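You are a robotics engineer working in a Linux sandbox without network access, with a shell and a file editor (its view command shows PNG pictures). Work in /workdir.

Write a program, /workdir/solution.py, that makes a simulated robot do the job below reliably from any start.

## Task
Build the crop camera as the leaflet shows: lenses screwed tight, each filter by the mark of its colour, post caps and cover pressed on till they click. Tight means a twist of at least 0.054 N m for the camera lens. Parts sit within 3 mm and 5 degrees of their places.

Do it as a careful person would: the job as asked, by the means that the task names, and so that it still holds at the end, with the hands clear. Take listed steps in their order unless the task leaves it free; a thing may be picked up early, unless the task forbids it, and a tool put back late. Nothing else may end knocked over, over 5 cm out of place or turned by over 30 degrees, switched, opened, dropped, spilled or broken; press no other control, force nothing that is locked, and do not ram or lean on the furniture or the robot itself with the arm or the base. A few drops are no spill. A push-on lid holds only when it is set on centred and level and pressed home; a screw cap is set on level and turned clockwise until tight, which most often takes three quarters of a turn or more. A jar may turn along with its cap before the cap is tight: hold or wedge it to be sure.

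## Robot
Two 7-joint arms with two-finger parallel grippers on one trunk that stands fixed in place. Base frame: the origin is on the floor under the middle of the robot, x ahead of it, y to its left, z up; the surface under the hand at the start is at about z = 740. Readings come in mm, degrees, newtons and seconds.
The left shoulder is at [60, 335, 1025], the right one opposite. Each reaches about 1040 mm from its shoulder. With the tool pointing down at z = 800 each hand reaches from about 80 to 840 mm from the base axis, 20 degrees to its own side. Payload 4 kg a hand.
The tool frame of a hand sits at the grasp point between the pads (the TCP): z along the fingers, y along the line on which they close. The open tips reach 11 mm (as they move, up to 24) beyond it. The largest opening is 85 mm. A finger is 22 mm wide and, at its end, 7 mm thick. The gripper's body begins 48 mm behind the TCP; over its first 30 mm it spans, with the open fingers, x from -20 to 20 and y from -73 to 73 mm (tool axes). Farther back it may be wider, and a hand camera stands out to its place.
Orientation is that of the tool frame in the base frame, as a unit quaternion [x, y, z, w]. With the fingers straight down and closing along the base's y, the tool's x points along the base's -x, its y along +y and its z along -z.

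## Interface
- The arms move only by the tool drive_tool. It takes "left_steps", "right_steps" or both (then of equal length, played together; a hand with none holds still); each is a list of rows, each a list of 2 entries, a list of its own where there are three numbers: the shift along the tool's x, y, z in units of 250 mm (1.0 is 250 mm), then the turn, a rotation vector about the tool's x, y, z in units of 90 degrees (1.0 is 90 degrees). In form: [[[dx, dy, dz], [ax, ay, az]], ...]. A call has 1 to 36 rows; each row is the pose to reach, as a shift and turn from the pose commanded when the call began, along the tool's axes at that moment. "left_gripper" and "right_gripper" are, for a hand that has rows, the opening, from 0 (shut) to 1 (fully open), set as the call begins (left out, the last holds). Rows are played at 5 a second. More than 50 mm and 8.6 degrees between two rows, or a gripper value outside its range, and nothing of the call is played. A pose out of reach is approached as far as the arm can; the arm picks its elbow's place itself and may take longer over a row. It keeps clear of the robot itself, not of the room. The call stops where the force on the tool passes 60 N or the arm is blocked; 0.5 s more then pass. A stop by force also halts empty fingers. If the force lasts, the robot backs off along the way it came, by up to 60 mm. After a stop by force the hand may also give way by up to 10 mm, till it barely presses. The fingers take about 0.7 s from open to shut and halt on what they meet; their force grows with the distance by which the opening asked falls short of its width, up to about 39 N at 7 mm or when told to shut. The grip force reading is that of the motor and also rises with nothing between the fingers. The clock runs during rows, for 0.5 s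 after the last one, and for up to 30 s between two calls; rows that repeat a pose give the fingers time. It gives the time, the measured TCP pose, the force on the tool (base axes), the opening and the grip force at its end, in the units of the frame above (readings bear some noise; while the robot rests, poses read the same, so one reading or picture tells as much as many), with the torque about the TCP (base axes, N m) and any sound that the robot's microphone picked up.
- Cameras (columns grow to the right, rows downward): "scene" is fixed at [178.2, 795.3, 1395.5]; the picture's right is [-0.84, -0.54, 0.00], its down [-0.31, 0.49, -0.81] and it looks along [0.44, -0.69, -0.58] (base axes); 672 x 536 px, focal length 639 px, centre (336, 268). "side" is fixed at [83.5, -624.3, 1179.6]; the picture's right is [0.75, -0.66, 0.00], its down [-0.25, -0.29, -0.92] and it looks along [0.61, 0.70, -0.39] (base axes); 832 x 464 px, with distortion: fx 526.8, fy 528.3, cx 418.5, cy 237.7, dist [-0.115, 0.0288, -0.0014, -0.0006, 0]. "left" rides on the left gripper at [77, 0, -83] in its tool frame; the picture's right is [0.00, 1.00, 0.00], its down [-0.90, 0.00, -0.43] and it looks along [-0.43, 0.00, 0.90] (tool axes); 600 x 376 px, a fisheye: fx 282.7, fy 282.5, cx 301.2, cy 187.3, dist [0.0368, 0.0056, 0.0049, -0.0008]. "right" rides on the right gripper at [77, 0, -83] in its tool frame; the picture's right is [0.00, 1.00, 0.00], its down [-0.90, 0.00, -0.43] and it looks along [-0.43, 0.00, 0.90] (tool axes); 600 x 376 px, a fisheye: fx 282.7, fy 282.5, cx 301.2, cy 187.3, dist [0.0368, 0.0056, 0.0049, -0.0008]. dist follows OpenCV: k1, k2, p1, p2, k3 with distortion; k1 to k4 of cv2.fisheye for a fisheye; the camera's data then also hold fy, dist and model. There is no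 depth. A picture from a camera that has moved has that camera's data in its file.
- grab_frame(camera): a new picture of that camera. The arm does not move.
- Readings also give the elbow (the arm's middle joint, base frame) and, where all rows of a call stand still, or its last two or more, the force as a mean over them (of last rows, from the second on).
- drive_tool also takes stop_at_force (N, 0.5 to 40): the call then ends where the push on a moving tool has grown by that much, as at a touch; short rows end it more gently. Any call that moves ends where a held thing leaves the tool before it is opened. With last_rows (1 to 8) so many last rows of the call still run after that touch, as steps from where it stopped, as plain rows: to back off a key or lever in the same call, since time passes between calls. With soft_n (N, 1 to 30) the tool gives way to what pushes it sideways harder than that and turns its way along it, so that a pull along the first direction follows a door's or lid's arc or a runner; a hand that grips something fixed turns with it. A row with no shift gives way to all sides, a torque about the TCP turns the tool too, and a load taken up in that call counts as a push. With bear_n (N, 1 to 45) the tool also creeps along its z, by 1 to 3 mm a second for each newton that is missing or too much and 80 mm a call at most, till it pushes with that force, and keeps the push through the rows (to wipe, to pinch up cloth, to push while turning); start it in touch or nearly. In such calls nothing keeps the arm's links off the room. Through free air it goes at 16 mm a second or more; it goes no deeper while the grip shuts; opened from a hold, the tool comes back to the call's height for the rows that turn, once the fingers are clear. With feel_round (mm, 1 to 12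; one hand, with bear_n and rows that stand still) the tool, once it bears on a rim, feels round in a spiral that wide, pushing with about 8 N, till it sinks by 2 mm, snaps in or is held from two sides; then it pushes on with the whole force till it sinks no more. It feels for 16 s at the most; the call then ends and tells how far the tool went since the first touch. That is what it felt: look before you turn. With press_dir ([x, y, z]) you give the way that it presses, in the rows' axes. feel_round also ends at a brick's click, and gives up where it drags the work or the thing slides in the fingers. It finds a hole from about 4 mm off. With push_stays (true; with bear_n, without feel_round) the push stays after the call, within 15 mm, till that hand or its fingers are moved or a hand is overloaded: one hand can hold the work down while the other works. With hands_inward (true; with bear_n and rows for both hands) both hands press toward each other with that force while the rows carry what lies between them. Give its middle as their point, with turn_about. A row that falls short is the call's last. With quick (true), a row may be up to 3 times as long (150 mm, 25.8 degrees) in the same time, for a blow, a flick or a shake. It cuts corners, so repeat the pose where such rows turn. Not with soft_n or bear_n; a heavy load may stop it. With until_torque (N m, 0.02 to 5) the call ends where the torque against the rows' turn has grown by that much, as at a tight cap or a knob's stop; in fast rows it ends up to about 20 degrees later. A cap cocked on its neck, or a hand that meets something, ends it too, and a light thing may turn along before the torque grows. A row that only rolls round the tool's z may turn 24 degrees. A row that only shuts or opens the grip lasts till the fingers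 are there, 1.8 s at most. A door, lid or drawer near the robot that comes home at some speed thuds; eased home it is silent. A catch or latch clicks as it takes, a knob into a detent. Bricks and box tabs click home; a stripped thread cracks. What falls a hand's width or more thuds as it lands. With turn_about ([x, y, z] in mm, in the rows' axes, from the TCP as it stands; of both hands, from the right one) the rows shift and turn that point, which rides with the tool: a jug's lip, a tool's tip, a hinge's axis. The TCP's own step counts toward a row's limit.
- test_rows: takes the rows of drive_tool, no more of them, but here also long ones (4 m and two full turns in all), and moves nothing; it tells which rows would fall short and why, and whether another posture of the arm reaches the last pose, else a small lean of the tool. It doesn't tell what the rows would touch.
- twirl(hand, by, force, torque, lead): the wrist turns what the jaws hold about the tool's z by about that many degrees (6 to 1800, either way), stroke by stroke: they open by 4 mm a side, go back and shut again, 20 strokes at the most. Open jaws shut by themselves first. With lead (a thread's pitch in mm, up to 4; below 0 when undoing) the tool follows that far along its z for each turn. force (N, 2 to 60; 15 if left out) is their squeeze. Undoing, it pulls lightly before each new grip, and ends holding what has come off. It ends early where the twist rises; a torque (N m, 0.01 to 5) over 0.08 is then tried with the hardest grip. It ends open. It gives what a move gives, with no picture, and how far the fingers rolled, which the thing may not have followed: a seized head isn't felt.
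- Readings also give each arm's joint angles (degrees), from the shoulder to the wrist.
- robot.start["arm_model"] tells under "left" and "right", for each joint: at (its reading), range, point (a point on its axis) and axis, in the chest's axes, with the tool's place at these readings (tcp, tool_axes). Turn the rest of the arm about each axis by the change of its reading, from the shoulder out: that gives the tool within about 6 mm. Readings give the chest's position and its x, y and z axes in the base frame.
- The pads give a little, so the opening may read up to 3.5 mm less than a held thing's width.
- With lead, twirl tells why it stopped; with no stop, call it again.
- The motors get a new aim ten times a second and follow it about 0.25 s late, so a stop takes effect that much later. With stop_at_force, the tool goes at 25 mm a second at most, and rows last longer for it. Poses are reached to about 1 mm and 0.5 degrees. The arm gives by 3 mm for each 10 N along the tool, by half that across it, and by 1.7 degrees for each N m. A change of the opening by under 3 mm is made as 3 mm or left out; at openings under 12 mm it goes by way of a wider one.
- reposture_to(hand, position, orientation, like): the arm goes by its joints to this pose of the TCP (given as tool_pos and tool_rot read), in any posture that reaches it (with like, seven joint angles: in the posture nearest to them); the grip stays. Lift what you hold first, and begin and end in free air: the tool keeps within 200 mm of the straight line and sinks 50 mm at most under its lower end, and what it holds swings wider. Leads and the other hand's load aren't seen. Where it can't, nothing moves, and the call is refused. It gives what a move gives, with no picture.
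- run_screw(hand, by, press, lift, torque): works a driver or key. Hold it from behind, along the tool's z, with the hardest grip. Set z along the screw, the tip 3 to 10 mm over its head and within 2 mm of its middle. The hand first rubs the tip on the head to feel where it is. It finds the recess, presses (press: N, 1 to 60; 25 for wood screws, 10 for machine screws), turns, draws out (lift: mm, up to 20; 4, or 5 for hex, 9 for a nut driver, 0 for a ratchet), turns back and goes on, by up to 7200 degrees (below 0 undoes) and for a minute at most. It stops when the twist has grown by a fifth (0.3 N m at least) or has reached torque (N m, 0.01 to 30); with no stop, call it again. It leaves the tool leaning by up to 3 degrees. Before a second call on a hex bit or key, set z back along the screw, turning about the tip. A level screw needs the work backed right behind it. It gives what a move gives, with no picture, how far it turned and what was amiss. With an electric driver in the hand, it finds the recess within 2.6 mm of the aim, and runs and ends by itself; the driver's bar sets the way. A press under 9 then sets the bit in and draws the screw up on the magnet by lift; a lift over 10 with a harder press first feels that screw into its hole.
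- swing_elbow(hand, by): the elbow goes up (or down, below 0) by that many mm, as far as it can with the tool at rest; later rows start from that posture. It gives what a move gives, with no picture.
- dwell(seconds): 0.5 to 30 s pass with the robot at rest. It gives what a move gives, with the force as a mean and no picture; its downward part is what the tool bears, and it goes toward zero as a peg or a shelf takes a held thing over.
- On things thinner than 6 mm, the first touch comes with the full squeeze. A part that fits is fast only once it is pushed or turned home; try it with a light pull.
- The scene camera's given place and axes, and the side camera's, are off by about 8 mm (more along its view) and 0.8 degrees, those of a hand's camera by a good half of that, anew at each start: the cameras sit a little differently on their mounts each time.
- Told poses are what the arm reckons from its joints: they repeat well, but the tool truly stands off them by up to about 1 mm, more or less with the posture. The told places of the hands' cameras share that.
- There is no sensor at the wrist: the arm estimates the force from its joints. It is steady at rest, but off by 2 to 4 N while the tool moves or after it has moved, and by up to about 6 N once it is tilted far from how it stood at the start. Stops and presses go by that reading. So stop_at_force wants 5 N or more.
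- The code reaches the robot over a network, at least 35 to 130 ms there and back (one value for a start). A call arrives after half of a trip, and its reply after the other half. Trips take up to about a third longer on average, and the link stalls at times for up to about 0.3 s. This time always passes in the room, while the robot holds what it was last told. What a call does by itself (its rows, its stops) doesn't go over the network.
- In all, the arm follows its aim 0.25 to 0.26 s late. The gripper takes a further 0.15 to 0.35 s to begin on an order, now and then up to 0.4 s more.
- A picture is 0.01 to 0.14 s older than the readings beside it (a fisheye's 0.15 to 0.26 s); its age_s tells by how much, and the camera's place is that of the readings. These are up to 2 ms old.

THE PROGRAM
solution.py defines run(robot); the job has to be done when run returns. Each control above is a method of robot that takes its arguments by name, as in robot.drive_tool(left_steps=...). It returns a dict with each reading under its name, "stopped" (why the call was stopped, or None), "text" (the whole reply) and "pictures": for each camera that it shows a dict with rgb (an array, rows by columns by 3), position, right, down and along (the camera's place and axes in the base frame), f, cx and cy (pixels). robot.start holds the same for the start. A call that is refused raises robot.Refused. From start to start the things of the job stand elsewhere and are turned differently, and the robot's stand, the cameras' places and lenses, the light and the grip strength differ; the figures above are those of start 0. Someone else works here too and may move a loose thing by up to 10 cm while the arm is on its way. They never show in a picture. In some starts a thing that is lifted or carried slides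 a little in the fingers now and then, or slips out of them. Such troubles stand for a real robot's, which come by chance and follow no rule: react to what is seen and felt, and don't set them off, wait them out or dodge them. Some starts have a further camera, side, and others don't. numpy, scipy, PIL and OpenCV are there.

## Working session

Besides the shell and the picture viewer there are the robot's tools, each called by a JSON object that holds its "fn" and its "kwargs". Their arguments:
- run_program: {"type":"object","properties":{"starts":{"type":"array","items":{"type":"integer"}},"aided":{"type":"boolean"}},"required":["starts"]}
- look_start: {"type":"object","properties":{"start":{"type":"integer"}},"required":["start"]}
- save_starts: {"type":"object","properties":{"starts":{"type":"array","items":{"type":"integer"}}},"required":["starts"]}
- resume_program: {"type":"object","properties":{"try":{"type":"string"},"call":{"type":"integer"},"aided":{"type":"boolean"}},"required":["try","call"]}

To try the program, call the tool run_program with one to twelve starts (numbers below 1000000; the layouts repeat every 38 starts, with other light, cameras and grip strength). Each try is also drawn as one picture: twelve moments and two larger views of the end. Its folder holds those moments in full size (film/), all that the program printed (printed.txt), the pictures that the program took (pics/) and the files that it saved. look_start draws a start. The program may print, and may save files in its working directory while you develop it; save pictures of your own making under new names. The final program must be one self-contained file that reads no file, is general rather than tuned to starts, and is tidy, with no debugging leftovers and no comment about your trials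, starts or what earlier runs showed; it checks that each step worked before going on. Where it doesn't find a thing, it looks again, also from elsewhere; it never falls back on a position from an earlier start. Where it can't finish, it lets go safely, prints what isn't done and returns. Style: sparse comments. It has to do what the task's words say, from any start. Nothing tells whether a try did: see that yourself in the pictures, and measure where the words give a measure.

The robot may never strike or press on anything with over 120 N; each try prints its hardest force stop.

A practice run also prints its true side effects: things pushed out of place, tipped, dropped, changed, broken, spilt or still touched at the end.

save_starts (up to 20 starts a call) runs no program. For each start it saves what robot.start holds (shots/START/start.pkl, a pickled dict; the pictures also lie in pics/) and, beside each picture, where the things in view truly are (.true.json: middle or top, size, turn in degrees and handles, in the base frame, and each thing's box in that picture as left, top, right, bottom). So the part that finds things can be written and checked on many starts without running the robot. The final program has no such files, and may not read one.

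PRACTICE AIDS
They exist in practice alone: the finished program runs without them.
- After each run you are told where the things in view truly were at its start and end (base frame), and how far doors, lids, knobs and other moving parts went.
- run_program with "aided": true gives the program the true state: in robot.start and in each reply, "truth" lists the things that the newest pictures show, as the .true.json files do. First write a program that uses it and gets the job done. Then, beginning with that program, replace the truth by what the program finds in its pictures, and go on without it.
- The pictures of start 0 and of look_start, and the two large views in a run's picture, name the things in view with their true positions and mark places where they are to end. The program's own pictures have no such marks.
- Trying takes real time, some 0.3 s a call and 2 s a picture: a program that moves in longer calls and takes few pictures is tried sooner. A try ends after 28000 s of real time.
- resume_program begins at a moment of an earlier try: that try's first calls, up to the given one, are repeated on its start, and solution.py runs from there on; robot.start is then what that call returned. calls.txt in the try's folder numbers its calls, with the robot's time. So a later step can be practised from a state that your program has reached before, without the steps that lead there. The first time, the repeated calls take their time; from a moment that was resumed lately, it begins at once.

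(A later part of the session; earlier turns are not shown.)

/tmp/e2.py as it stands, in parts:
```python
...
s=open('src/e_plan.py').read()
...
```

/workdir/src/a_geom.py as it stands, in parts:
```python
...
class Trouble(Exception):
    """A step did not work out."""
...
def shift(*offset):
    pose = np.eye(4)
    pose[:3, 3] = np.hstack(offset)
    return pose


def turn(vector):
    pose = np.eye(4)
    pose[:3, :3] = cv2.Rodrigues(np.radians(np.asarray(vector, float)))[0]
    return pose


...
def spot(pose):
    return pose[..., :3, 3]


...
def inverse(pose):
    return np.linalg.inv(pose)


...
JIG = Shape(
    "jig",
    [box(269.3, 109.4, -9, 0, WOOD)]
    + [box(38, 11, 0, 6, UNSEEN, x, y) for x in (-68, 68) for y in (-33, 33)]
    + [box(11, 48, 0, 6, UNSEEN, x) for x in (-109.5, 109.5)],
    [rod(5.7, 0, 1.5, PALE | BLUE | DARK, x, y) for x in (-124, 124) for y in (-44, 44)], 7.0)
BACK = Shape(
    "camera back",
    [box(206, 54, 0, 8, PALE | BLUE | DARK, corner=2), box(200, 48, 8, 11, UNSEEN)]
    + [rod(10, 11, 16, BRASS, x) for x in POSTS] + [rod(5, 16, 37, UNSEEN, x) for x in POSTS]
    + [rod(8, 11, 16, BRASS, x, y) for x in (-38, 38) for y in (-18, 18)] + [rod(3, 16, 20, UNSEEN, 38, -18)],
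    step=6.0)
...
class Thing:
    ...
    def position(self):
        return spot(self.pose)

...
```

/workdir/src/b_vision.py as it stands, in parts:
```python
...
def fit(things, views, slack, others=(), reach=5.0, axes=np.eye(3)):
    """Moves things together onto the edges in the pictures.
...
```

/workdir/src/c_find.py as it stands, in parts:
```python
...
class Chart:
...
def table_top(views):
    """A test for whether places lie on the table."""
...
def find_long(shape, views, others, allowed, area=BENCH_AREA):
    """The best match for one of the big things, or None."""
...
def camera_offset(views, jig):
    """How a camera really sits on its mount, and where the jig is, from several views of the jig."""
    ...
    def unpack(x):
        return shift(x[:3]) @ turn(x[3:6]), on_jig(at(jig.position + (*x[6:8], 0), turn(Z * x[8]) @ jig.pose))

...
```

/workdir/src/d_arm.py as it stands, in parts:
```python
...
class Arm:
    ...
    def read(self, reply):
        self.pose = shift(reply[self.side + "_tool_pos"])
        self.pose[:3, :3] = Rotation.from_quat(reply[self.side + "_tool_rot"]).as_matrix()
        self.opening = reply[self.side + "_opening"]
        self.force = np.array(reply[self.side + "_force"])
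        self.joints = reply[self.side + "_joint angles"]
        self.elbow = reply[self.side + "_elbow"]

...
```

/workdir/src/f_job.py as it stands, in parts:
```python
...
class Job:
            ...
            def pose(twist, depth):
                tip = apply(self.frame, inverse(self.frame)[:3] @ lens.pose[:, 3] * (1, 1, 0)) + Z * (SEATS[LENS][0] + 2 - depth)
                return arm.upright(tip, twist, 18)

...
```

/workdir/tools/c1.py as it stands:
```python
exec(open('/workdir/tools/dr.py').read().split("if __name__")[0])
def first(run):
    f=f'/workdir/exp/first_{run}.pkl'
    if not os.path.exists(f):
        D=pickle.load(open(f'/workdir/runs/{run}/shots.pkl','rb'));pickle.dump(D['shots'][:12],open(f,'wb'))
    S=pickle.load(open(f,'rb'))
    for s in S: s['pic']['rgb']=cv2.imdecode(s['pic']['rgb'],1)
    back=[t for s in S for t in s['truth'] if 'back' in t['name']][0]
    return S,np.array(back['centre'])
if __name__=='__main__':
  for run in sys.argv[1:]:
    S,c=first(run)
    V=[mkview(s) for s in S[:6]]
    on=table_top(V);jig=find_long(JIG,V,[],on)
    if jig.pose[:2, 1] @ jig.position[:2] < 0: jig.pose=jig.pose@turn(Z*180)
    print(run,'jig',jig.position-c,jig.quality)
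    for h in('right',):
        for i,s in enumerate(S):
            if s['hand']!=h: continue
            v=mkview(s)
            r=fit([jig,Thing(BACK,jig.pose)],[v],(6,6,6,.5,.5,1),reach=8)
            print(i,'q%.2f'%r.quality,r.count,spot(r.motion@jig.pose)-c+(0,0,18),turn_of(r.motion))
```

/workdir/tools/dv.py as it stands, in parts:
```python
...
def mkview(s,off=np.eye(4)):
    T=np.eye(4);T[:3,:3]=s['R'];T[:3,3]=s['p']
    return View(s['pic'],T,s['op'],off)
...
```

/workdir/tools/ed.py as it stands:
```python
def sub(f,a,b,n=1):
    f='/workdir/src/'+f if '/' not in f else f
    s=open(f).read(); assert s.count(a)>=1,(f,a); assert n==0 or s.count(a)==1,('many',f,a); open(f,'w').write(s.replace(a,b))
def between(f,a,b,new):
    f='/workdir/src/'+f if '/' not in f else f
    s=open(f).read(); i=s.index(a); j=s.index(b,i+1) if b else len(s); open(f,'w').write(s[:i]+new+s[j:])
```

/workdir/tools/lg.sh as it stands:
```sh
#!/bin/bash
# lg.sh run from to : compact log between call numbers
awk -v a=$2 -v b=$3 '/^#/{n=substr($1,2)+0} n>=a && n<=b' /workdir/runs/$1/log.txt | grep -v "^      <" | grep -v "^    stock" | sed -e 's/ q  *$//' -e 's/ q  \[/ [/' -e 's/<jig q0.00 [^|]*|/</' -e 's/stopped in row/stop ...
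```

```bash
cd /workdir && cat > /tmp/e3.py <<'EOF'
exec(open('tools/ed.py').read())
between('c_find.py','''        group = [jig, Thing(BACK, jig.pose)]
''','''    def unpack(x):''','''        starts = [shift(x, y, 0) @ jig.pose for x, y in ((0, 0), *product((-8, 8), repeat=2))]
        result, start = max(((fit([Thing(JIG, start), Thing(BACK, start)], [view], (6, 6, 6, 0.5, 0.5, 1), reach=8), start)
                             for start in starts), key=lambda pair: pair[0].quality)
        spread = np.linalg.inv(result.information + np.diag([1e-3] * 6 + [10]))[:6, :6] + np.diag([0.5] * 3 + [0.01] * 3)
        print('  q%.2f' % result.quality, result.count, end='')  # dev
        if result.quality > 0.55 and result.count > 100:
            sightings.append((view.told, inverse(view.pose) @ result.motion @ start,
                              np.linalg.inv(np.linalg.cholesky(spread))))
    if len(sightings) < 3:
        raise Trouble("the jig is not seen well enough")

''')
EOF
python3 /tmp/e3.py; cat > tools/c2.py <<'EOF'
exec(open('/workdir/tools/c1.py').read().split("if __name__=='__main__':\n  for run")[0])
for run in sys.argv[1:]:
    S,c=first(run)
    V=[mkview(s) for s in S[:6]]
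    on=table_top(V);jig=find_long(JIG,V,[],on)
    if jig.pose[:2, 1] @ jig.position[:2] < 0: jig.pose=jig.pose@turn(Z*180)
    for h in('right','left'):
        t0=time.time();print(run[4:],end='')
        try: off,jig=camera_offset([mkview(s) for s in S[6:]+S[:6] if s['hand']==h],jig)
        except Trouble: print('FAIL');continue
        print(' |',(jig.position-c)[:2].round(1),spot(off).round(1),'%.1fs'%(time.time()-t0))
EOF
python3 tools/c2.py $(ls runs | grep "^020\|^019\|^018") | cut -c1-150
```

```text
start0  q0.79 267  q0.79 283  q0.77 306  q0.67 287  q0.00 0  q0.74 236 | [ 0.  -0.4] [ 3.9 -0.9  0.5] 0.8s
start0  q0.83 261  q0.79 308  q0.87 286  q0.66 276  q0.84 158  q0.72 261 | [-0.2 -0.1] [-0.5  0.5  2.3] 0.8s
start15  q0.83 270  q0.85 278  q0.84 305  q0.67 244  q0.00 0  q0.80 291 | [-0.8  0.2] [ 1.4  1.1 -1.1] 0.9s
start15  q0.83 259  q0.83 274  q0.85 286  q0.63 234  q0.66 53  q0.72 286 | [-0.2  0.1] [-3.5 -1.9 13.6] 0.8s
start21  q0.88 263  q0.87 273  q0.86 290  q0.72 284  q0.15 8  q0.75 251 | [-0.2 -0.2] [-1.2  1.2  0.7] 0.8s
start21  q0.81 274  q0.84 275  q0.87 293  q0.70 280  q0.16 10  q0.69 255 | [ 0.4 -0.1] [ 0.5  1.8 -3.2] 0.8s
start3  q0.77 261  q0.86 281  q0.71 302  q0.54 176  q0.00 0  q0.82 306 | [-0.1  0.2] [ 3.  -1.6 -4.3] 0.8s
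start3  q0.84 282  q0.84 297  q0.86 304  q0.69 169  q0.66 73  q0.81 309 | [0.6 1.2] [ 0.  -0.4 -9.5] 0.8s
start33  q0.83 270  q0.84 290  q0.77 305  q0.70 160  q0.69 32  q0.81 312 | [ 0.3 -0.9] [ 0.6 -7.3 -5.7] 0.8s
start33  q0.78 273  q0.81 279  q0.80 305  q0.44 176  q0.39 8  q0.76 307 | [ 0.1 -0.1] [1.6 5.8 0.8] 0.8s
start4  q0.83 271  q0.84 291  q0.80 290  q0.66 238  q0.62 59  q0.76 286 | [-0.5 -0.2] [-0.7 -2.8 -3.2] 0.8s
start4  q0.81 285  q0.79 271  q0.84 304  q0.73 243  q0.00 0  q0.80 289 | [-0.2 -0. ] [ 1.6 -3.2  1.1] 0.8s
start12  q0.71 243  q0.77 269  q0.67 292  q0.43 230  q0.00 0  q0.71 307 | [ 0.  -0.4] [-0.7  5.2 -0.9] 0.8s
start12  q0.82 270  q0.82 310  q0.86 286  q0.68 194  q0.74 104  q0.81 312 | [-0.4 -0.7] [ 3.6 -2.1  3.3] 0.8s
start13  q0.79 270  q0.79 285  q0.83 298  q0.67 281  q0.00 0  q0.72 260 | [0.2 0.9] [ 3.3  3.8 -4.5] 0.8s
start13  q0.84 270  q0.77 311  q0.86 288  q0.67 281  q0.84 161  q0.67 263 | [-0.4  0.2] [-2.6  2.7 -1.8] 0.8s
start17  q0.84 282  q0.85 294  q0.85 291  q0.76 268  q0.67 65  q0.73 243 | [ 0.2 -0.2] [ 1.7 -2.4 -6. ] 0.8s
start17  q0.84 285  q0.81 277  q0.83 307  q0.60 262  q0.00 0  q0.66 257 | [-0.  -0.2] [-1.5 -6.7 -2.3] 0.8s
start19  q0.86 271  q0.79 283  q0.84 290  q0.63 241  q0.15 21  q0.77 275 | [0.3 0.7] [-0.9  0.5 -2.7] 0.8s
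start19  q0.82 277  q0.82 280  q0.83 298  q0.54 233  q0.30 6  q0.75 274 | [-0.  -0.5] [ 2.4 -3.   0.1] 0.8s
start26  q0.84 258  q0.84 272  q0.84 294  q0.75 286  q0.00 0  q0.76 286 | [ 0.7 -0.8] [ 3.4 -2.   6.3] 0.8s
start26  q0.84 258  q0.82 298  q0.87 287  q0.69 293  q0.72 92  q0.69 245 | [-0.8 -0.4] [-2.7  3.   1.8] 0.9s
start29  q0.86 254  q0.83 267  q0.83 296  q0.68 261  q0.00 0  q0.72 290 | [-0.8 -0.4] [-1.6 -0.9  3.4] 0.8s
start29  q0.85 272  q0.83 297  q0.88 290  q0.68 247  q0.73 105  q0.76 279 | [-0.   0.1] [-0.3 -4.8 -2.9] 0.9s
start7  q0.79 252  q0.87 273  q0.78 290  q0.64 198  q0.00 0  q0.73 306 | [ 0.2 -0.5] [ 1.9  2.5 -0.8] 0.9s
start7  q0.79 261  q0.79 306  q0.85 286  q0.65 195  q0.69 93  q0.79 312 | [-0.6 -0.6] [-0.3 -0.7  5.4] 0.9s
start9  q0.81 284  q0.81 273  q0.73 295  q0.62 284  q0.16 11  q0.68 242 | [-0.1 -0.2] [-1.8 -0.1 -0.8] 0.9s
start9  q0.83 278  q0.80 272  q0.88 292  q0.64 282  q0.15 8  q0.70 252 | [ 0.5 -0.8] [-1.7 -2.5  1.7] 0.9s
start1  q0.87 271  q0.86 294  q0.85 286  q0.71 236  q0.67 57  q0.78 287 | [-0.2 -0.4] [7.6 1.6 2.8] 0.8s
start1  q0.77 262  q0.78 268  q0.80 298  q0.50 243  q0.00 0  q0.66 291 | [0.1 0.4] [-1.6  3.2  3.1] 0.8s
start10  q0.78 282  q0.74 281  q0.74 297  q0.53 235  q0.22 13  q0.63 277 | [ 0.2 -0.6] [-4.1 -3.9 -2.4] 0.9s
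start10  q0.78 270  q0.78 284  q0.79 293  q0.51 236  q0.39 16  q0.72 274 | [-0.1  0. ] [-0.8  1.  -1.7] 0.9s
start11  q0.85 266  q0.83 293  q0.86 287  q0.76 166  q0.69 62  q0.72 309 | [ 0.2 -0.4] [0.3 0.2 3.6] 0.8s
start11  q0.79 260  q0.77 273  q0.79 285  q0.59 166  q0.00 0  q0.78 304 | [-0. -1.] [ 5.1 -0.  -0.7] 0.8s
start14  q0.77 243  q0.84 271  q0.80 284  q0.47 168  q0.00 0  q0.74 305 | [ 0.6 -0.2] [ 6.6 -1.8  4.3] 0.9s
start14  q0.80 270  q0.80 297  q0.78 295  q0.54 166  q0.51 67  q0.70 309 | [-0.2  0.1] [ 4.4 -1.3 -1.5] 0.8s
start16  q0.78 269  q0.75 280  q0.82 302  q0.65 274  q0.00 0  q0.64 249 | [-0.2 -0.1] [ 1.  -1.   0.8] 0.8s
start16  q0.78 270  q0.75 311  q0.83 287  q0.63 283  q0.78 157  q0.58 261 | [-0.9 -1.1] [-2.5  3.7 -5. ] 0.8s
start18  q0.82 261  q0.82 272  q0.84 289  q0.61 245  q0.00 0  q0.71 291 | [ 0.3 -0.3] [0.7 1.8 4.9] 0.9s
start18  q0.85 269  q0.79 293  q0.88 288  q0.67 234  q0.62 58  q0.78 285 | [ 0.2 -0.2] [-3.3 -0.6  2.8] 0.8s
start2  q0.85 277  q0.86 280  q0.80 296  q0.73 281  q0.15 8  q0.72 244 | [-0.1 -0.5] [-1.  -2.5 -0.3] 0.8s
start2  q0.81 280  q0.78 274  q0.82 302  q0.63 283  q0.16 15  q0.73 252 | [-0.1  0.4] [ 3.7  3.2 -7. ] 0.9s
start20  q0.84 261  q0.84 271  q0.87 291  q0.71 283  q0.15 8  q0.73 254 | [ 1.1 -0.4] [4.2 3.2 1.3] 0.8s
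start20  q0.87 278  q0.84 282  q0.89 292  q0.66 282  q0.15 8  q0.72 248 | [-0.5  0.3] [ 0.7  3.  -4.5] 0.8s
start22  q0.82 289  q0.79 282  q0.75 316  q0.62 271  q0.00 0  q0.60 264 | [-0.3 -0.4] [-3.9  0.8 -3.1] 0.8s
start22  q0.84 260  q0.79 309  q0.86 286  q0.66 275  q0.82 156  q0.64 257 | [-0.3  0.6] [6.2 0.3 6.8] 0.9s
start33  q0.85 266  q0.86 293  q0.83 296  q0.69 158  q0.57 31  q0.82 312 | [ 0.4 -0.7] [ 0.5 -7.5 -5.8] 0.9s
start33  q0.82 263  q0.80 278  q0.86 293  q0.51 182  q0.25 9  q0.72 307 | [ 0.  -0.3] [1.7 5.7 0.8] 0.8s
start5  q0.82 261  q0.87 279  q0.83 309  q0.70 260  q0.00 0  q0.82 290 | [-0.2 -0.7] [ 1.4  1.3 -5.4] 0.8s
start5  q0.86 270  q0.80 307  q0.87 289  q0.53 249  q0.69 94  q0.75 285 | [ 0.3 -0.3] [ 2.   1.6 -0.6] 0.8s
start8  q0.84 264  q0.89 269  q0.83 298  q0.74 262  q0.00 0  q0.80 288 | [-0.3  0.2] [-3.6  1.   4.5] 0.8s
start8  q0.81 258  q0.82 293  q0.84 284  q0.59 244  q0.69 88  q0.80 281 | [-0.   0.2] [-0.7 -2.  14.2] 0.8s
```

```bash
cd /workdir && cat > /tmp/e4.py <<'EOF'
exec(open('tools/ed.py').read())
between('c_find.py','''def camera_offset(''','''    def unpack(x):''','''def sight_jig(view, jig):
    """The jig's pose as one picture has it and the inverse of that pose's spread, or None."""
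    fits = []
    for offset in sorted(product(range(-18, 19, 9), repeat=2), key=np.linalg.norm):
        start = shift(*offset, 0) @ jig.pose
        fits.append((fit([Thing(JIG, start), Thing(BACK, start)], [view], (6, 6, 6, 0.5, 0.5, 1), reach=8), start))
        if fits[-1][0].quality > 0.68 or fits[-1][0].count < 100:
            break
    result, start = max(fits, key=lambda pair: pair[0].quality)
    spread = np.linalg.inv(result.information + np.diag([1e-3] * 6 + [10]))[:6, :6] + np.diag([0.5] * 3 + [0.01] * 3)
    if result.quality > 0.55 and result.count > 100:
        return view.told, inverse(view.pose) @ result.motion @ start, np.linalg.inv(np.linalg.cholesky(spread))


def camera_offset(views, jig):
    """How a camera really sits on its mount, and where the jig is, from several views of the jig."""
    sightings = [sighting for sighting in (sight_jig(view, jig) for view in views) if sighting]
    if len(sightings) < 3:
        raise Trouble("the jig is not seen well enough")

''')
EOF
python3 /tmp/e4.py; python3 tools/c2.py 020_start1 020_start14 020_start10 019_start12; tools/lg.sh 020_start18 28 60 170 | grep -v "evidence\|travel\|update <\(lens q\|post\|.* filter\)";  python3 tools/dr.py 020_start18 2 600 15:full 16:full
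```

```text
start1 | [-0.2 -0.5] [7.4 1.6 2.9] 0.4s
start1 | [0.1 0.4] [-1.6  3.2  3.2] 1.2s
start14 | [ 0.6 -0.2] [ 6.6 -1.8  4.3] 0.9s
start14 | [-0.2  0.1] [ 4.4 -1.3 -1.5] 0.8s
start10 | [ 0.2 -0.6] [-4.1 -3.9 -2.4] 1.3s
start10 | [-0.1  0. ] [-0.9  1.  -1.7] 0.8s
start12 | [ 0.  -0.4] [-0.8  5.3 -0.9] 1.3s
start12 | [-0.4 -0.7] [ 3.6 -2.1  3.3] 0.4s
    update <board q0.62 635.3,390.0,756.6 t4 y-115 | ERR -0.7,0.0,0.6 t4 y-115> S13
    update <lens mount q0.72 759.8,307.1,745.1 t0 y73 | ERR -0.2,0.1,0.1 t0 y-107> S13
#31 66s l pick/grip 1 [635.4,389.3,807.9 yaw 65 tilt 4 roll 0] F 1,1,-1 op 62.4   
#32 67s l pick/move 2 [634.9,389.0,798.2 yaw 65 tilt 4 roll 0] F 0,0,0 op 62.4   
#33 69s l pick/creep 8 [635.3,389.0,775.7 yaw 65 tilt 4 roll 0] F 0,0,1 op 62.4   
#34 71s l pick/grip 1 [635.5,388.9,775.9 yaw 65 tilt 4 roll 0] F 1,0,1 op 43.6   
#35 73s l attempt/pick 7 [635.3,388.6,814.3 yaw 65 tilt 4 roll 0] F -0,0,-0 op 43.6   
    load <board q0.60 634.9,389.8,795.1 t4 y-115 | ERR -1.1,-0.2,0.1 t4 y-115> change -0.05,0.83,-0.10 S14
    goal 0.27 [661.0,50.1,789.7 yaw 90 tilt 0 roll -0] 
    TROUBLE left arm: stop 11: the held thing left the tool; the commanded pose is now the measured one 
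#38 77s l recover/grip 1 [661.3,49.6,832.9 yaw 90 tilt 0 roll 0] F -0,-0,-1 op 38.7   
#39 78s l recover/move 4 [661.6,49.1,872.8 yaw 90 tilt 0 roll 0] F -1,-0,-0 op 38.7   
    plan 0 inf None None 
    plan 5 inf None None 
    TROUBLE no way to take the board 
#44 85s l recover/grip 1 [604.8,39.9,880.9 yaw -170 tilt 14 roll 0] F 0,1,-0 op 85.2   
    update <cover q0.75 849.5,-215.2,762.2 t0 y124 | ERR 0.5,0.8,0.2 t0 y-56> S22
    update <rack q0.54 660.0,-225.1,749.7 t0 y90> S22
    update <lens mount q0.73 760.3,307.1,745.0 t0 y74 | ERR 0.3,0.1,0.0 t0 y-107> S22
    update <tray q0.62 648.6,333.1,744.4 t0 y90> S22
    TROUBLE the board is not found 
#59 115s r recover/grip 1 [646.5,-140.2,915.3 yaw -180 tilt 20 roll 0] F -2,-2,-0 op 85.2   Traceback (most recent call last):
  File "/workdir/tools/dr.py", line 18, in <module>
    ims.append(overlay(v,unpack(ds[-1]['things']+ds[-1]['others']),size=(size,size*376//600),full=True,text=str(i)));continue
                                ~~^^^^
IndexError: list index out of range
```

View /workdir/v/a.png

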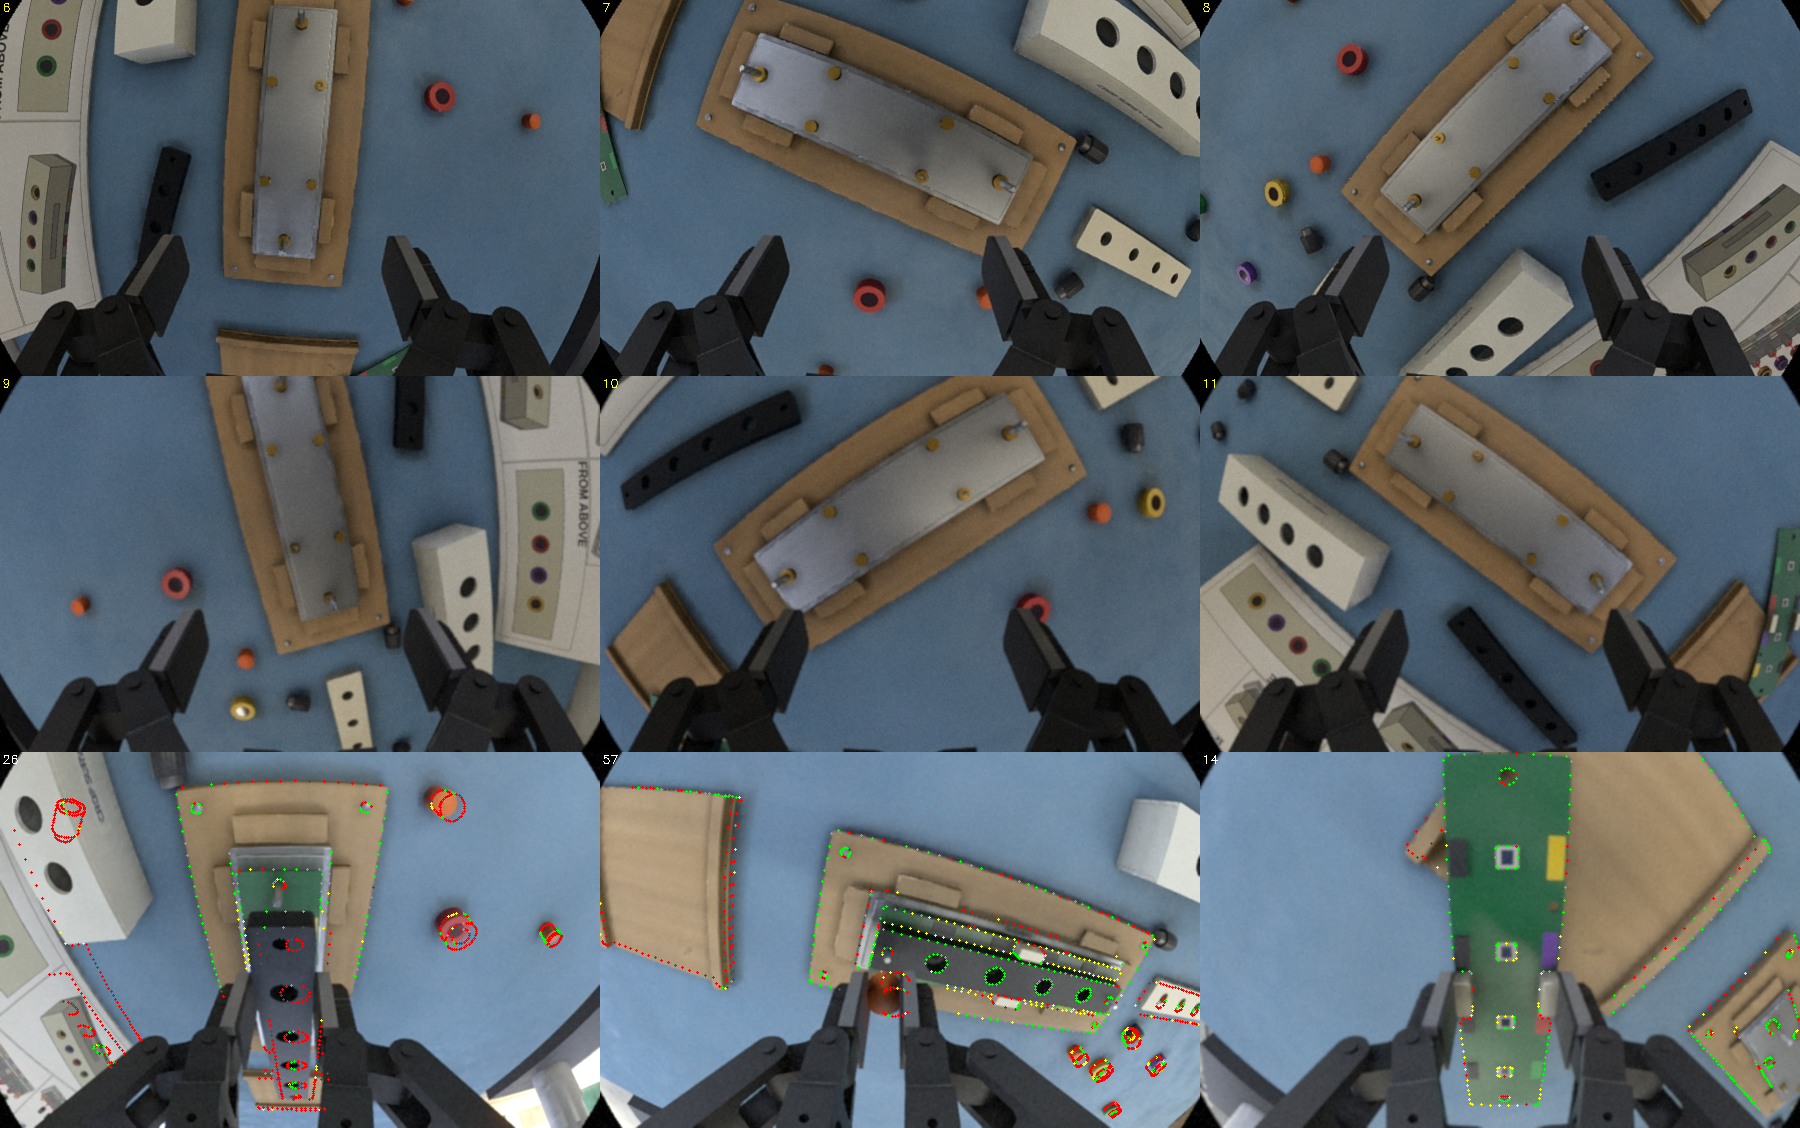

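```bash
cd /workdir && sed -n '/^#39 /,/^#44 /p' runs/020_start18/log.txt | grep -i "board\|^#" | cut -c1-170; tools/lg.sh 020_start20 186 262 170 | grep -v "evidence\|travel\|plan\|work\|update <\(post\|.* filter\)"
```

```text
#39 78s l recover/move 4 [661.6,49.1,872.8 yaw 90 tilt 0 roll 0] F -1,-0,-0 op 38.7   
#40 80s l look_at/travel 4 [660.0,105.8,881.1 yaw 90 tilt 14 roll -0] F 0,0,-1 op 85.2 q -2,56,-39,59,21,67,62 e1263  
#42 83s l look_at/travel 16 [604.9,39.9,881.0 yaw -170 tilt 14 roll 0] F 0,1,-0 op 85.2 q 31,43,-3,76,14,51,-51 e1334  
      <board q0.41 663.6,73.9,752.5 t3 y89 | ERR 3.6,17.9,-38.5 t0 y-91> 
    TROUBLE no way to take the board 
#44 85s l recover/grip 1 [604.8,39.9,880.9 yaw -170 tilt 14 roll 0] F 0,1,-0 op 85.2   
#186 327s l attempt/move 1 [609.0,57.2,822.5 yaw 57 tilt 0 roll 0] F -1,0,-0 op 26.5   
    update <lens q0.52 610.9,-298.2,754.3 t0 y53 | ERR 0.9,-0.2,0.3 t0 y-90> S47
    update <lens q0.64 610.9,-298.2,754.3 t0 y45 | ERR 0.9,-0.2,0.3 t0 y-90> S48
#193 342s r pick/grip 1 [610.4,-298.1,808.4 yaw -120 tilt 0 roll 0] F -1,-1,0 op 27.5   
#194 343s r pick/move 2 [610.7,-298.5,798.3 yaw -120 tilt 0 roll 0] F 1,-2,1 op 27.5   
#195 345s r pick/creep 8 [610.4,-298.4,776.3 yaw -120 tilt 0 roll 0] F 1,-1,2 op 27.5   
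#196 347s r pick/grip 1 [610.4,-298.5,776.5 yaw -120 tilt 0 roll -0] F 1,-0,2 op 17.6   
#197 349s r attempt/pick 7 [610.9,-298.3,814.5 yaw -120 tilt 0 roll -0] F 1,-0,1 op 17.6   
    load <lens q0.75 611.2,-298.3,791.8 t0 y59 | ERR 0.2,-1.3,-0.2 t0 y-90> change -0.38,0.30,0.47 S49
    goal 0.20 [610.3,19.3,808.2 yaw -90 tilt 0 roll 0] 
    load <lens q0.33 610.6,19.2,810.5 t0 y162 | ERR 0.6,-0.8,-0.5 t0 y-60> change 0.04,-0.00,0.04 S50
#201 353s r line_up/move 4 [611.2,18.7,817.7 yaw -90 tilt 0 roll 0] F 1,-1,-0 op 17.6   
    load <lens q0.37 611.5,18.7,794.9 t0 y95 | ERR 0.5,-0.3,-1.1 t0 y-60> change -0.03,-0.01,0.04 S51
#203 355s r line_up/move 3 [611.3,19.6,815.7 yaw -90 tilt 0 roll 0] F 0,-1,0 op 17.6   
#204 357s r set_in/creep 7 [611.2,19.2,807.3 yaw -90 tilt 0 roll -0] F -0,-2,1 op 17.6   ['stop 7: force']
    down -0.95 
#205 359s r let_go/grip 1 [611.2,19.2,807.2 yaw -90 tilt 0 roll -0] F 0,-2,0 op 25.6   
#206 360s r attempt/let_go 5 [610.7,19.5,852.2 yaw -90 tilt 0 roll 0] F -0,-1,-0 op 25.6   
#207 363s r check_seat/move 5 [610.8,19.5,852.1 yaw -90 tilt 0 roll 0] F -0,-1,0 op 85.1   
    check <lens q0.17 612.8,19.1,784.8 t5 y-178 | ERR 1.8,-0.9,-0.2 t0 y-60> 1.30,-0.20,-0.72 S52
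    UNSURE 
    check <lens q0.15 613.9,21.3,785.4 t1 y-149 | ERR 2.9,1.3,0.4 t0 y-60> 2.34,1.41,-0.06 S53
    UNSURE 
    check <lens q0.13 613.5,21.0,786.2 t0 y-135 | ERR 2.5,1.0,1.2 t0 y-60> 2.15,1.99,0.70 S54
    UNSURE 
    TROUBLE the lens does not sit in its place 
#217 376s r recover/grip 1 [613.7,-38.0,926.2 yaw -87 tilt 14 roll -0] F 2,-1,-1 op 85.1   
    update <lens q0.46 514.8,-118.5,748.7 t90 y135 | ERR -0.2,-0.5,-0.3 t90 y45> S57
    update <lens q0.48 514.8,-118.6,748.4 t90 y135 | ERR -0.2,-0.6,-0.6 t90 y45> S58
#222 389s r pick/grip 1 [526.9,-130.8,800.7 yaw 135 tilt 35 roll -0] F 0,-2,-1 op 28.1   
#223 390s r pick/move 2 [527.1,-130.5,790.5 yaw 135 tilt 35 roll -0] F 1,-3,1 op 28.1   
#224 392s r pick/creep 8 [527.0,-130.7,768.8 yaw 135 tilt 35 roll -0] F 0,-2,2 op 28.1   
#225 393s r pick/grip 1 [526.9,-130.2,768.7 yaw 135 tilt 35 roll 0] F 1,-2,2 op 18.0   
#226 395s r attempt/pick 7 [526.4,-130.2,806.8 yaw 135 tilt 35 roll 0] F 0,-2,-2 op 18.0   
    load <lens q0.29 514.0,-117.9,787.1 t90 y135 | ERR -0.0,0.1,0.1 t90 y44> change -0.97,0.08,-0.10 S59
    goal 3.48 [611.2,-1.3,802.2 yaw -90 tilt 55 roll -0] 
    load <lens q0.33 611.0,18.7,809.6 t0 y-59 | ERR 0.0,-0.3,-0.4 t0 y-116> change -0.81,0.18,-0.14 S60
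#230 402s r line_up/move 4 [611.4,-0.7,824.7 yaw -90 tilt 56 roll 0] F -3,-5,19 op 18.0   
    load <lens q0.32 611.7,19.3,807.5 t1 y59 | ERR 0.7,0.3,-0.5 t0 y-117> change -0.04,0.01,0.10 S61
#232 403s r line_up/move 3 [611.6,-0.7,824.6 yaw -90 tilt 56 roll 0] F -3,-4,21 op 18.0   
#233 405s r set_in/creep 7 [612.2,-0.6,823.0 yaw -90 tilt 56 roll 0] F 1,-0,-1 op 17.6   ['stop 5: force']
    down 20.11 
#234 406s r set_in/creep 13 [611.4,-0.4,822.8 yaw -90 tilt 55 roll 0] F 2,0,1 op 17.6   ['stop 5: force']
    down 19.91 
#235 424s r set_in/feel 3 [614.3,0.1,822.0 yaw -91 tilt 56 roll 0] F -0,2,7 op 17.6   ['the right tool went since the first touch: [2.5, 0.9, -0.7]']
    felt 3.32,1.63,19.11 
#236 425s r set_in/move 4 [614.5,-3.6,842.1 yaw -90 tilt 55 roll 0] F 2,-0,-0 op 17.6   
    goal 2.82 [611.0,-1.5,802.9 yaw -90 tilt 55 roll 0] 
    load <lens q0.30 611.8,18.5,810.7 t0 y-59 | ERR 0.8,1.5,-2.3 t1 y-120> change 0.58,0.14,0.25 S62
#240 429s r line_up/move 4 [611.5,-1.6,821.4 yaw -90 tilt 56 roll 0] F -2,-3,17 op 17.6   
    load <lens q0.32 612.0,19.2,804.8 t1 y65 | ERR 1.0,1.2,-3.2 t0 y-121> change 0.20,-0.00,0.02 S63
#242 430s r line_up/move 3 [611.6,-1.6,821.3 yaw -90 tilt 57 roll 0] F -2,-3,20 op 17.6   
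#243 432s r set_in/creep 7 [611.8,-1.6,821.3 yaw -90 tilt 56 roll 0] F 1,1,2 op 17.6   ['stop 4: force']
    down 18.93 
#244 433s r set_in/creep 12 [611.8,-2.3,821.4 yaw -90 tilt 56 roll 0] F 1,0,2 op 17.6   ['stop 5: force']
    down 19.03 
#245 451s r set_in/feel 3 [611.1,2.0,820.8 yaw -91 tilt 56 roll -0] F -1,-3,7 op 17.6   ['the right tool went since the first touch: [-0.8, 4.0, -0.8]']
    felt 0.49,4.27,18.43 
#246 452s r set_in/move 4 [610.8,2.8,840.6 yaw -90 tilt 55 roll -0] F -0,-0,-2 op 17.6   
    goal 2.83 [610.6,-2.3,802.4 yaw -90 tilt 56 roll 0] 
    load <lens q0.38 610.9,18.7,811.1 t0 y34 | ERR 0.9,1.7,-2.9 t0 y-121> change 0.23,0.11,-0.07 S64
#250 456s r line_up/move 4 [610.2,-1.4,820.4 yaw -90 tilt 57 roll 0] F -2,-2,16 op 17.6   
    load <lens q0.35 610.8,19.5,804.3 t1 y63 | ERR 0.8,1.5,-2.7 t0 y-121> change 0.13,0.04,-0.10 S65
#252 458s r line_up/move 3 [610.2,-1.3,820.3 yaw -90 tilt 57 roll 1] F -2,-3,18 op 17.6   
#253 459s r set_in/creep 7 [610.3,-1.5,820.4 yaw -90 tilt 56 roll 1] F 1,0,2 op 17.6   ['stop 4: force']
    down 18.41 
#254 460s r set_in/creep 12 [610.6,-1.7,820.5 yaw -89 tilt 56 roll 1] F 1,-0,2 op 17.6   ['stop 5: force']
    down 18.51 
#255 478s r set_in/feel 3 [609.5,2.4,819.8 yaw -91 tilt 56 roll 0] F 1,-2,8 op 17.6   ['the right tool went since the first touch: [-1.0, 3.9, -0.8]']
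    felt -1.22,4.71,17.81 
#256 479s r set_in/move 4 [609.2,2.0,839.6 yaw -90 tilt 56 roll 0] F 0,-1,-2 op 17.6   
    TROUBLE the lens does not go in 
#257 480s r recover/move 4 [609.1,2.7,879.9 yaw -90 tilt 56 roll 0] F 0,-2,0 op 17.6   
    goal 2.89 [494.8,10.0,768.0 yaw -75 tilt 56 roll 0] 
    load <lens q0.55 489.9,30.7,771.0 t0 y-88 | ERR -0.1,1.7,-4.0 t1 y-107> change -0.12,-0.09,0.01 S66
#260 483s r put_down/move 1 [494.9,9.9,783.1 yaw -75 tilt 55 roll -0] F 2,-0,-1 op 17.6   
#261 486s r put_down/creep 8 [495.4,10.6,764.9 yaw -75 tilt 56 roll -0] F 0,-2,2 op 17.6   
#262 487s r let_go/grip 1 [495.4,10.6,764.8 yaw -75 tilt 56 roll -0] F 1,-1,-2 op 25.6   
```

```bash
cd /workdir && grep -h "check <lens q" runs/020*/log.txt runs/018*/log.txt | awk '{print $3}' | sort | tr '\n' ' '; python3 tools/dr.py 020_start20 4 300 52:check 53:check 54:check 44:check 50:load 51:load; cp v/a.png v/b.png;  python3 tools/dr.py 020_start20 2 600 52:raw 53:raw; python3 -c "
import cv2,numpy as np
a=cv2.imread('v/a.png');b=cv2.imread('v/b.png');cv2.imwrite('v/a.png',np.vstack([a,b]))"
```

```text
q0.12 q0.13 q0.15 q0.16 q0.17 q0.18 q0.23 q0.24 q0.26 q0.26 q0.26 q0.27 q0.27 q0.28 q0.29 q0.29 q0.29 q0.29 q0.30 q0.31 q0.31 q0.31 q0.31 q0.31 q0.32 q0.32 q0.32 q0.33 q0.33 q0.33 q0.33 q0.34 q0.34 q0.34 q0.34 q0.35 q0.35 q0.36 q0.36 q0.36 q0.37 q0.37 q0.37 q0.37 q0.39 q0.39 q0.40 q0.40 q0.41 q0.41 q0.41 q0.43 q0.44 q0.44 q0.45 q0.46 q0.46 q0.46 q0.47 q0.48 q0.50 q0.51 q0.55 
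```

View /workdir/v/a.png

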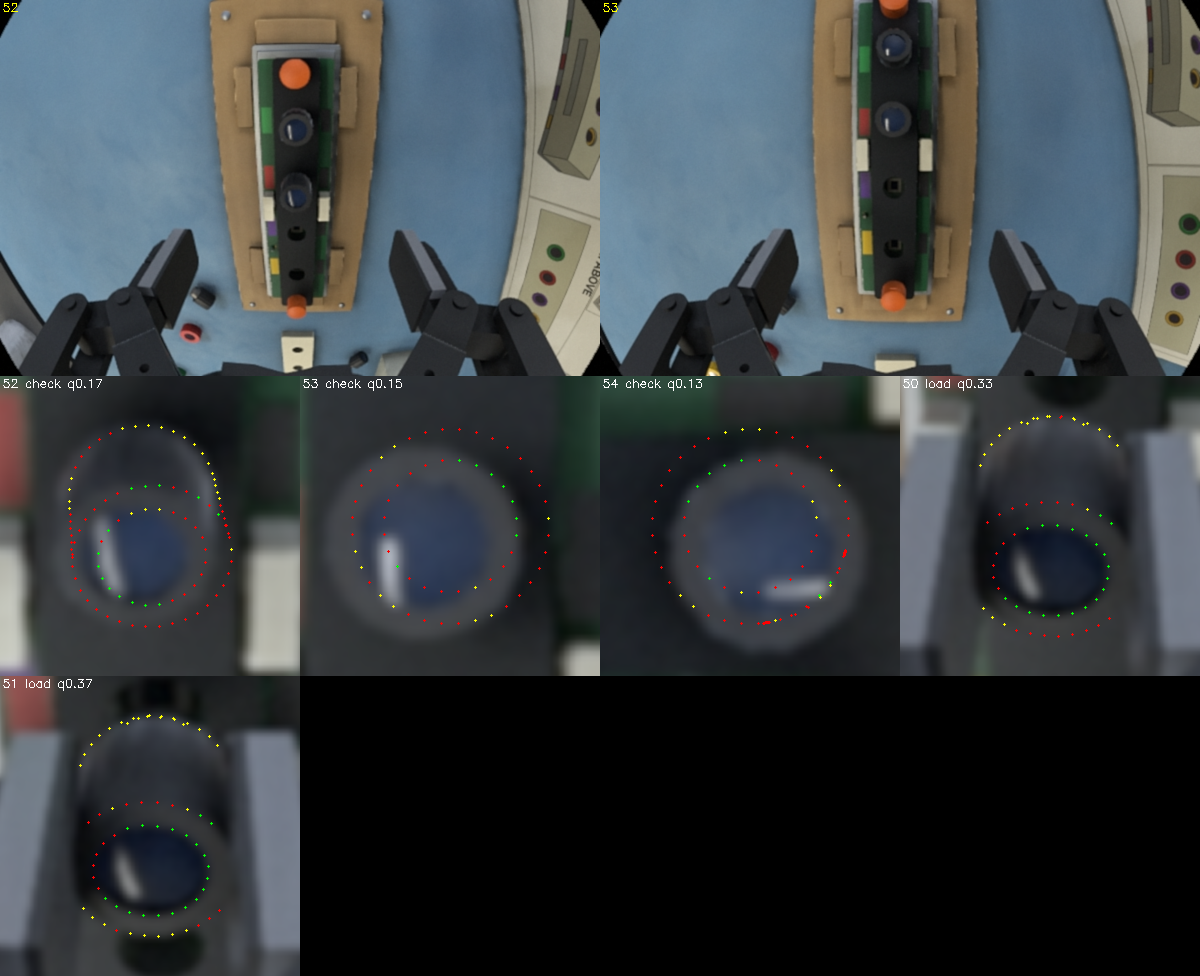

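```bash
cd /workdir && tools/lg.sh 020_start33 268 348 150 | grep -v "evidence\|travel\|plan\|work\|update <\(post\|.* filter\)\|take_lens/move\|attempt/move\|attempt/grip"
```

```text
    update <lens q0.56 462.0,-88.8,748.7 t90 y-61 | ERR 3.0,-4.8,-0.3 t90 y30> S58
#270 508s r pick/grip 1 [453.9,-74.5,800.3 yaw -60 tilt 35 roll 0] F -1,1,3 op 27.9   
#271 509s r pick/move 2 [453.4,-74.6,790.6 yaw -60 tilt 35 roll 0] F -0,0,2 op 27.9   
#272 511s r pick/creep 8 [453.3,-74.4,768.3 yaw -60 tilt 35 roll 0] F -1,1,2 op 27.9   
#273 513s r pick/grip 1 [453.3,-74.3,768.5 yaw -60 tilt 35 roll 0] F -1,1,2 op 18.0   
#274 515s r attempt/pick 7 [453.7,-74.6,806.2 yaw -60 tilt 35 roll 0] F -0,1,1 op 18.0   
    load <lens q0.49 462.6,-89.5,786.6 t90 y-60 | ERR 3.6,-5.5,-0.4 t90 y30> change -0.44,0.32,0.04 S59
    goal 2.81 [707.1,-38.4,802.8 yaw -100 tilt 55 roll 0] 
    load <lens q0.18 710.7,-17.4,811.0 t0 y-51 | ERR 0.7,0.6,-6.0 t180 y77> change 0.96,-0.01,0.30 S60
#278 520s r line_up/move 4 [706.7,-39.2,811.8 yaw -100 tilt 55 roll 0] F -4,1,1 op 18.0   
    load <lens q0.25 710.5,-19.8,794.6 t0 y-54 | ERR 0.5,0.2,-6.4 t180 y77> change 0.21,-0.02,0.08 S61
#280 522s r line_up/move 3 [706.2,-38.4,809.9 yaw -100 tilt 55 roll 0] F -5,1,0 op 18.0   
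#281 524s r set_in/creep 7 [706.5,-38.3,799.5 yaw -100 tilt 55 roll 0] F -5,-1,4 op 18.0   
    down -3.29 
#282 525s r let_go/grip 1 [706.2,-37.9,799.2 yaw -100 tilt 55 roll 0] F -5,1,3 op 25.1   
#283 526s r attempt/let_go 5 [706.3,-38.7,842.7 yaw -100 tilt 55 roll 0] F -3,1,-0 op 25.1   
#284 529s r check_seat/move 5 [706.5,-38.6,842.8 yaw -100 tilt 55 roll 0] F -3,1,-0 op 85.2   
    check <lens q0.34 710.1,-19.8,786.4 t0 y21 | ERR 0.1,-0.8,-1.6 t180 y76> -0.59,0.14,0.90 S62
#290 536s r take_lens/creep 4 [710.6,-19.8,811.2 yaw -54 tilt 0 roll -0] F -1,0,2 op 23.9   
#291 537s r take_lens/grip 1 [710.5,-19.8,811.3 yaw -54 tilt 0 roll -0] F -1,0,2 op 18.0   
#292 542s r attempt/spin 12 [711.1,-20.0,811.3 yaw 51 tilt 0 roll -0] F -1,1,4 op 18.0 q 32,76,49,18,-47,91,-147 e1118 T0.08 
#295 549s r attempt/spin 12 [710.7,-19.9,823.0 yaw -54 tilt 0 roll -0] F 0,2,2 op 22.9 q 25,76,-4,13,4,91,100 e1127 T0.12 
#297 551s r take_lens/creep 4 [710.9,-19.4,811.2 yaw -54 tilt 0 roll -0] F 1,1,2 op 22.9   
#298 553s r take_lens/grip 1 [710.9,-19.6,811.5 yaw -54 tilt 0 roll -0] F -0,1,2 op 17.7   
#299 558s r attempt/spin 12 [711.0,-19.0,811.5 yaw 51 tilt 0 roll 0] F -1,2,3 op 17.7 q 31,76,43,18,-42,90,-148 e1122 T-0.09 
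#302 566s r attempt/spin 12 [710.2,-19.8,821.0 yaw -54 tilt 0 roll 0] F -0,1,0 op 22.9 q 24,75,-7,16,6,89,99 e1135 T-0.02 
#304 569s r take_lens/creep 4 [710.4,-19.8,809.8 yaw -54 tilt 0 roll 0] F -0,0,1 op 22.9   
#305 570s r take_lens/grip 1 [710.5,-19.7,810.1 yaw -54 tilt 0 roll 0] F -0,1,1 op 18.0   
#306 575s r attempt/spin 12 [710.9,-19.5,810.1 yaw 51 tilt 0 roll 0] F -1,2,4 op 18.0 q 32,76,48,18,-46,91,-147 e1119 T0.18 
#309 582s r attempt/spin 12 [710.9,-19.8,821.4 yaw -54 tilt 0 roll 0] F 0,2,3 op 22.9 q 25,75,-8,15,8,90,99 e1131 T0.09 
#311 584s r take_lens/creep 4 [710.3,-19.6,809.9 yaw -54 tilt 0 roll -0] F 0,2,4 op 22.9   
#312 586s r take_lens/grip 1 [710.3,-19.7,809.9 yaw -54 tilt 0 roll -0] F -0,1,3 op 18.0   
#313 591s r attempt/spin 12 [711.4,-19.6,809.8 yaw 51 tilt 0 roll -0] F 1,1,4 op 18.0 q 32,76,48,19,-46,91,-147 e1119 T0.20 
#316 598s r attempt/spin 12 [710.5,-19.8,821.6 yaw -49 tilt 0 roll 0] F 1,2,2 op 22.9 q 24,75,-9,16,8,89,104 e1134 T0.20 
#318 600s r take_lens/creep 4 [710.5,-19.6,807.9 yaw -49 tilt 0 roll -0] F 0,2,2 op 22.9   
#319 608s r persist/attempt 0 [710.5,-19.2,808.2 yaw -129 tilt 0 roll -0] F -1,2,1 op 26.4  T0.03 ['fingers rolled: 80.0', 'strokes: 2']
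#321 610s r attempt/spin 4 [710.3,-18.8,821.5 yaw -49 tilt 0 roll -0] F -0,2,2 op 26.4 q 24,75,-8,15,7,90,104 e1132 T0.07 
#323 612s r take_lens/creep 4 [710.4,-20.5,808.4 yaw -49 tilt 0 roll -0] F 0,1,3 op 26.4   
#324 620s r persist/attempt 0 [710.9,-19.3,809.1 yaw -129 tilt 0 roll -0] F 0,1,1 op 26.4  T0.26 ['fingers rolled: 80.0', 'strokes: 2']
#326 622s r attempt/spin 4 [711.5,-19.2,823.0 yaw -49 tilt 0 roll -0] F -1,2,1 op 26.4 q 25,76,-7,12,6,91,105 e1125 T0.25 
#328 625s r take_lens/creep 4 [710.2,-19.9,808.0 yaw -49 tilt 0 roll 0] F -2,1,2 op 26.4   
#329 632s r persist/attempt 0 [709.6,-20.2,809.2 yaw -129 tilt 0 roll -0] F -0,1,2 op 26.4  T0.22 ['fingers rolled: 80.0', 'strokes: 2']
#331 635s r attempt/spin 4 [710.3,-20.0,822.7 yaw -49 tilt 0 roll 0] F -0,2,2 op 26.4 q 23,75,-17,17,16,88,103 e1137 T0.30 
#333 637s r take_lens/creep 4 [710.8,-20.1,808.3 yaw -49 tilt 0 roll 0] F -1,2,2 op 26.4   
#334 645s r persist/attempt 0 [710.6,-20.6,808.6 yaw -129 tilt 0 roll 0] F -1,2,0 op 26.4  T0.13 ['fingers rolled: 80.0', 'strokes: 2']
#336 648s r attempt/spin 4 [711.5,-20.4,822.8 yaw -49 tilt 0 roll 0] F 1,2,0 op 26.4 q 24,75,-15,17,14,89,103 e1136 T0.04 
#338 650s r take_lens/creep 4 [710.8,-19.1,808.8 yaw -49 tilt 0 roll -0] F 0,1,1 op 26.4   
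#339 657s r persist/attempt 0 [711.0,-19.9,808.7 yaw -129 tilt 0 roll -0] F -0,2,0 op 26.4  T-0.01 ['fingers rolled: 80.0', 'strokes: 2']
#341 660s r attempt/spin 4 [711.5,-19.2,822.9 yaw -49 tilt 0 roll 0] F 1,2,0 op 26.4 q 24,76,-13,14,13,90,104 e1130 T0.21 
#343 662s r take_lens/creep 4 [709.9,-19.5,808.2 yaw -49 tilt 0 roll 0] F 0,1,-0 op 26.4   
#344 669s r persist/attempt 0 [710.3,-19.9,808.9 yaw -129 tilt 0 roll 0] F -3,2,2 op 26.4  T0.25 ['fingers rolled: 80.0', 'strokes: 2']
    TROUBLE a lens does not come tight 
#346 671s r recover/grip 1 [711.0,-19.4,822.5 yaw -129 tilt 0 roll 0] F -1,2,2 op 32.5   
#347 672s r recover/move 4 [706.2,-21.7,862.9 yaw -129 tilt 0 roll 0] F -0,1,1 op 32.5   
```

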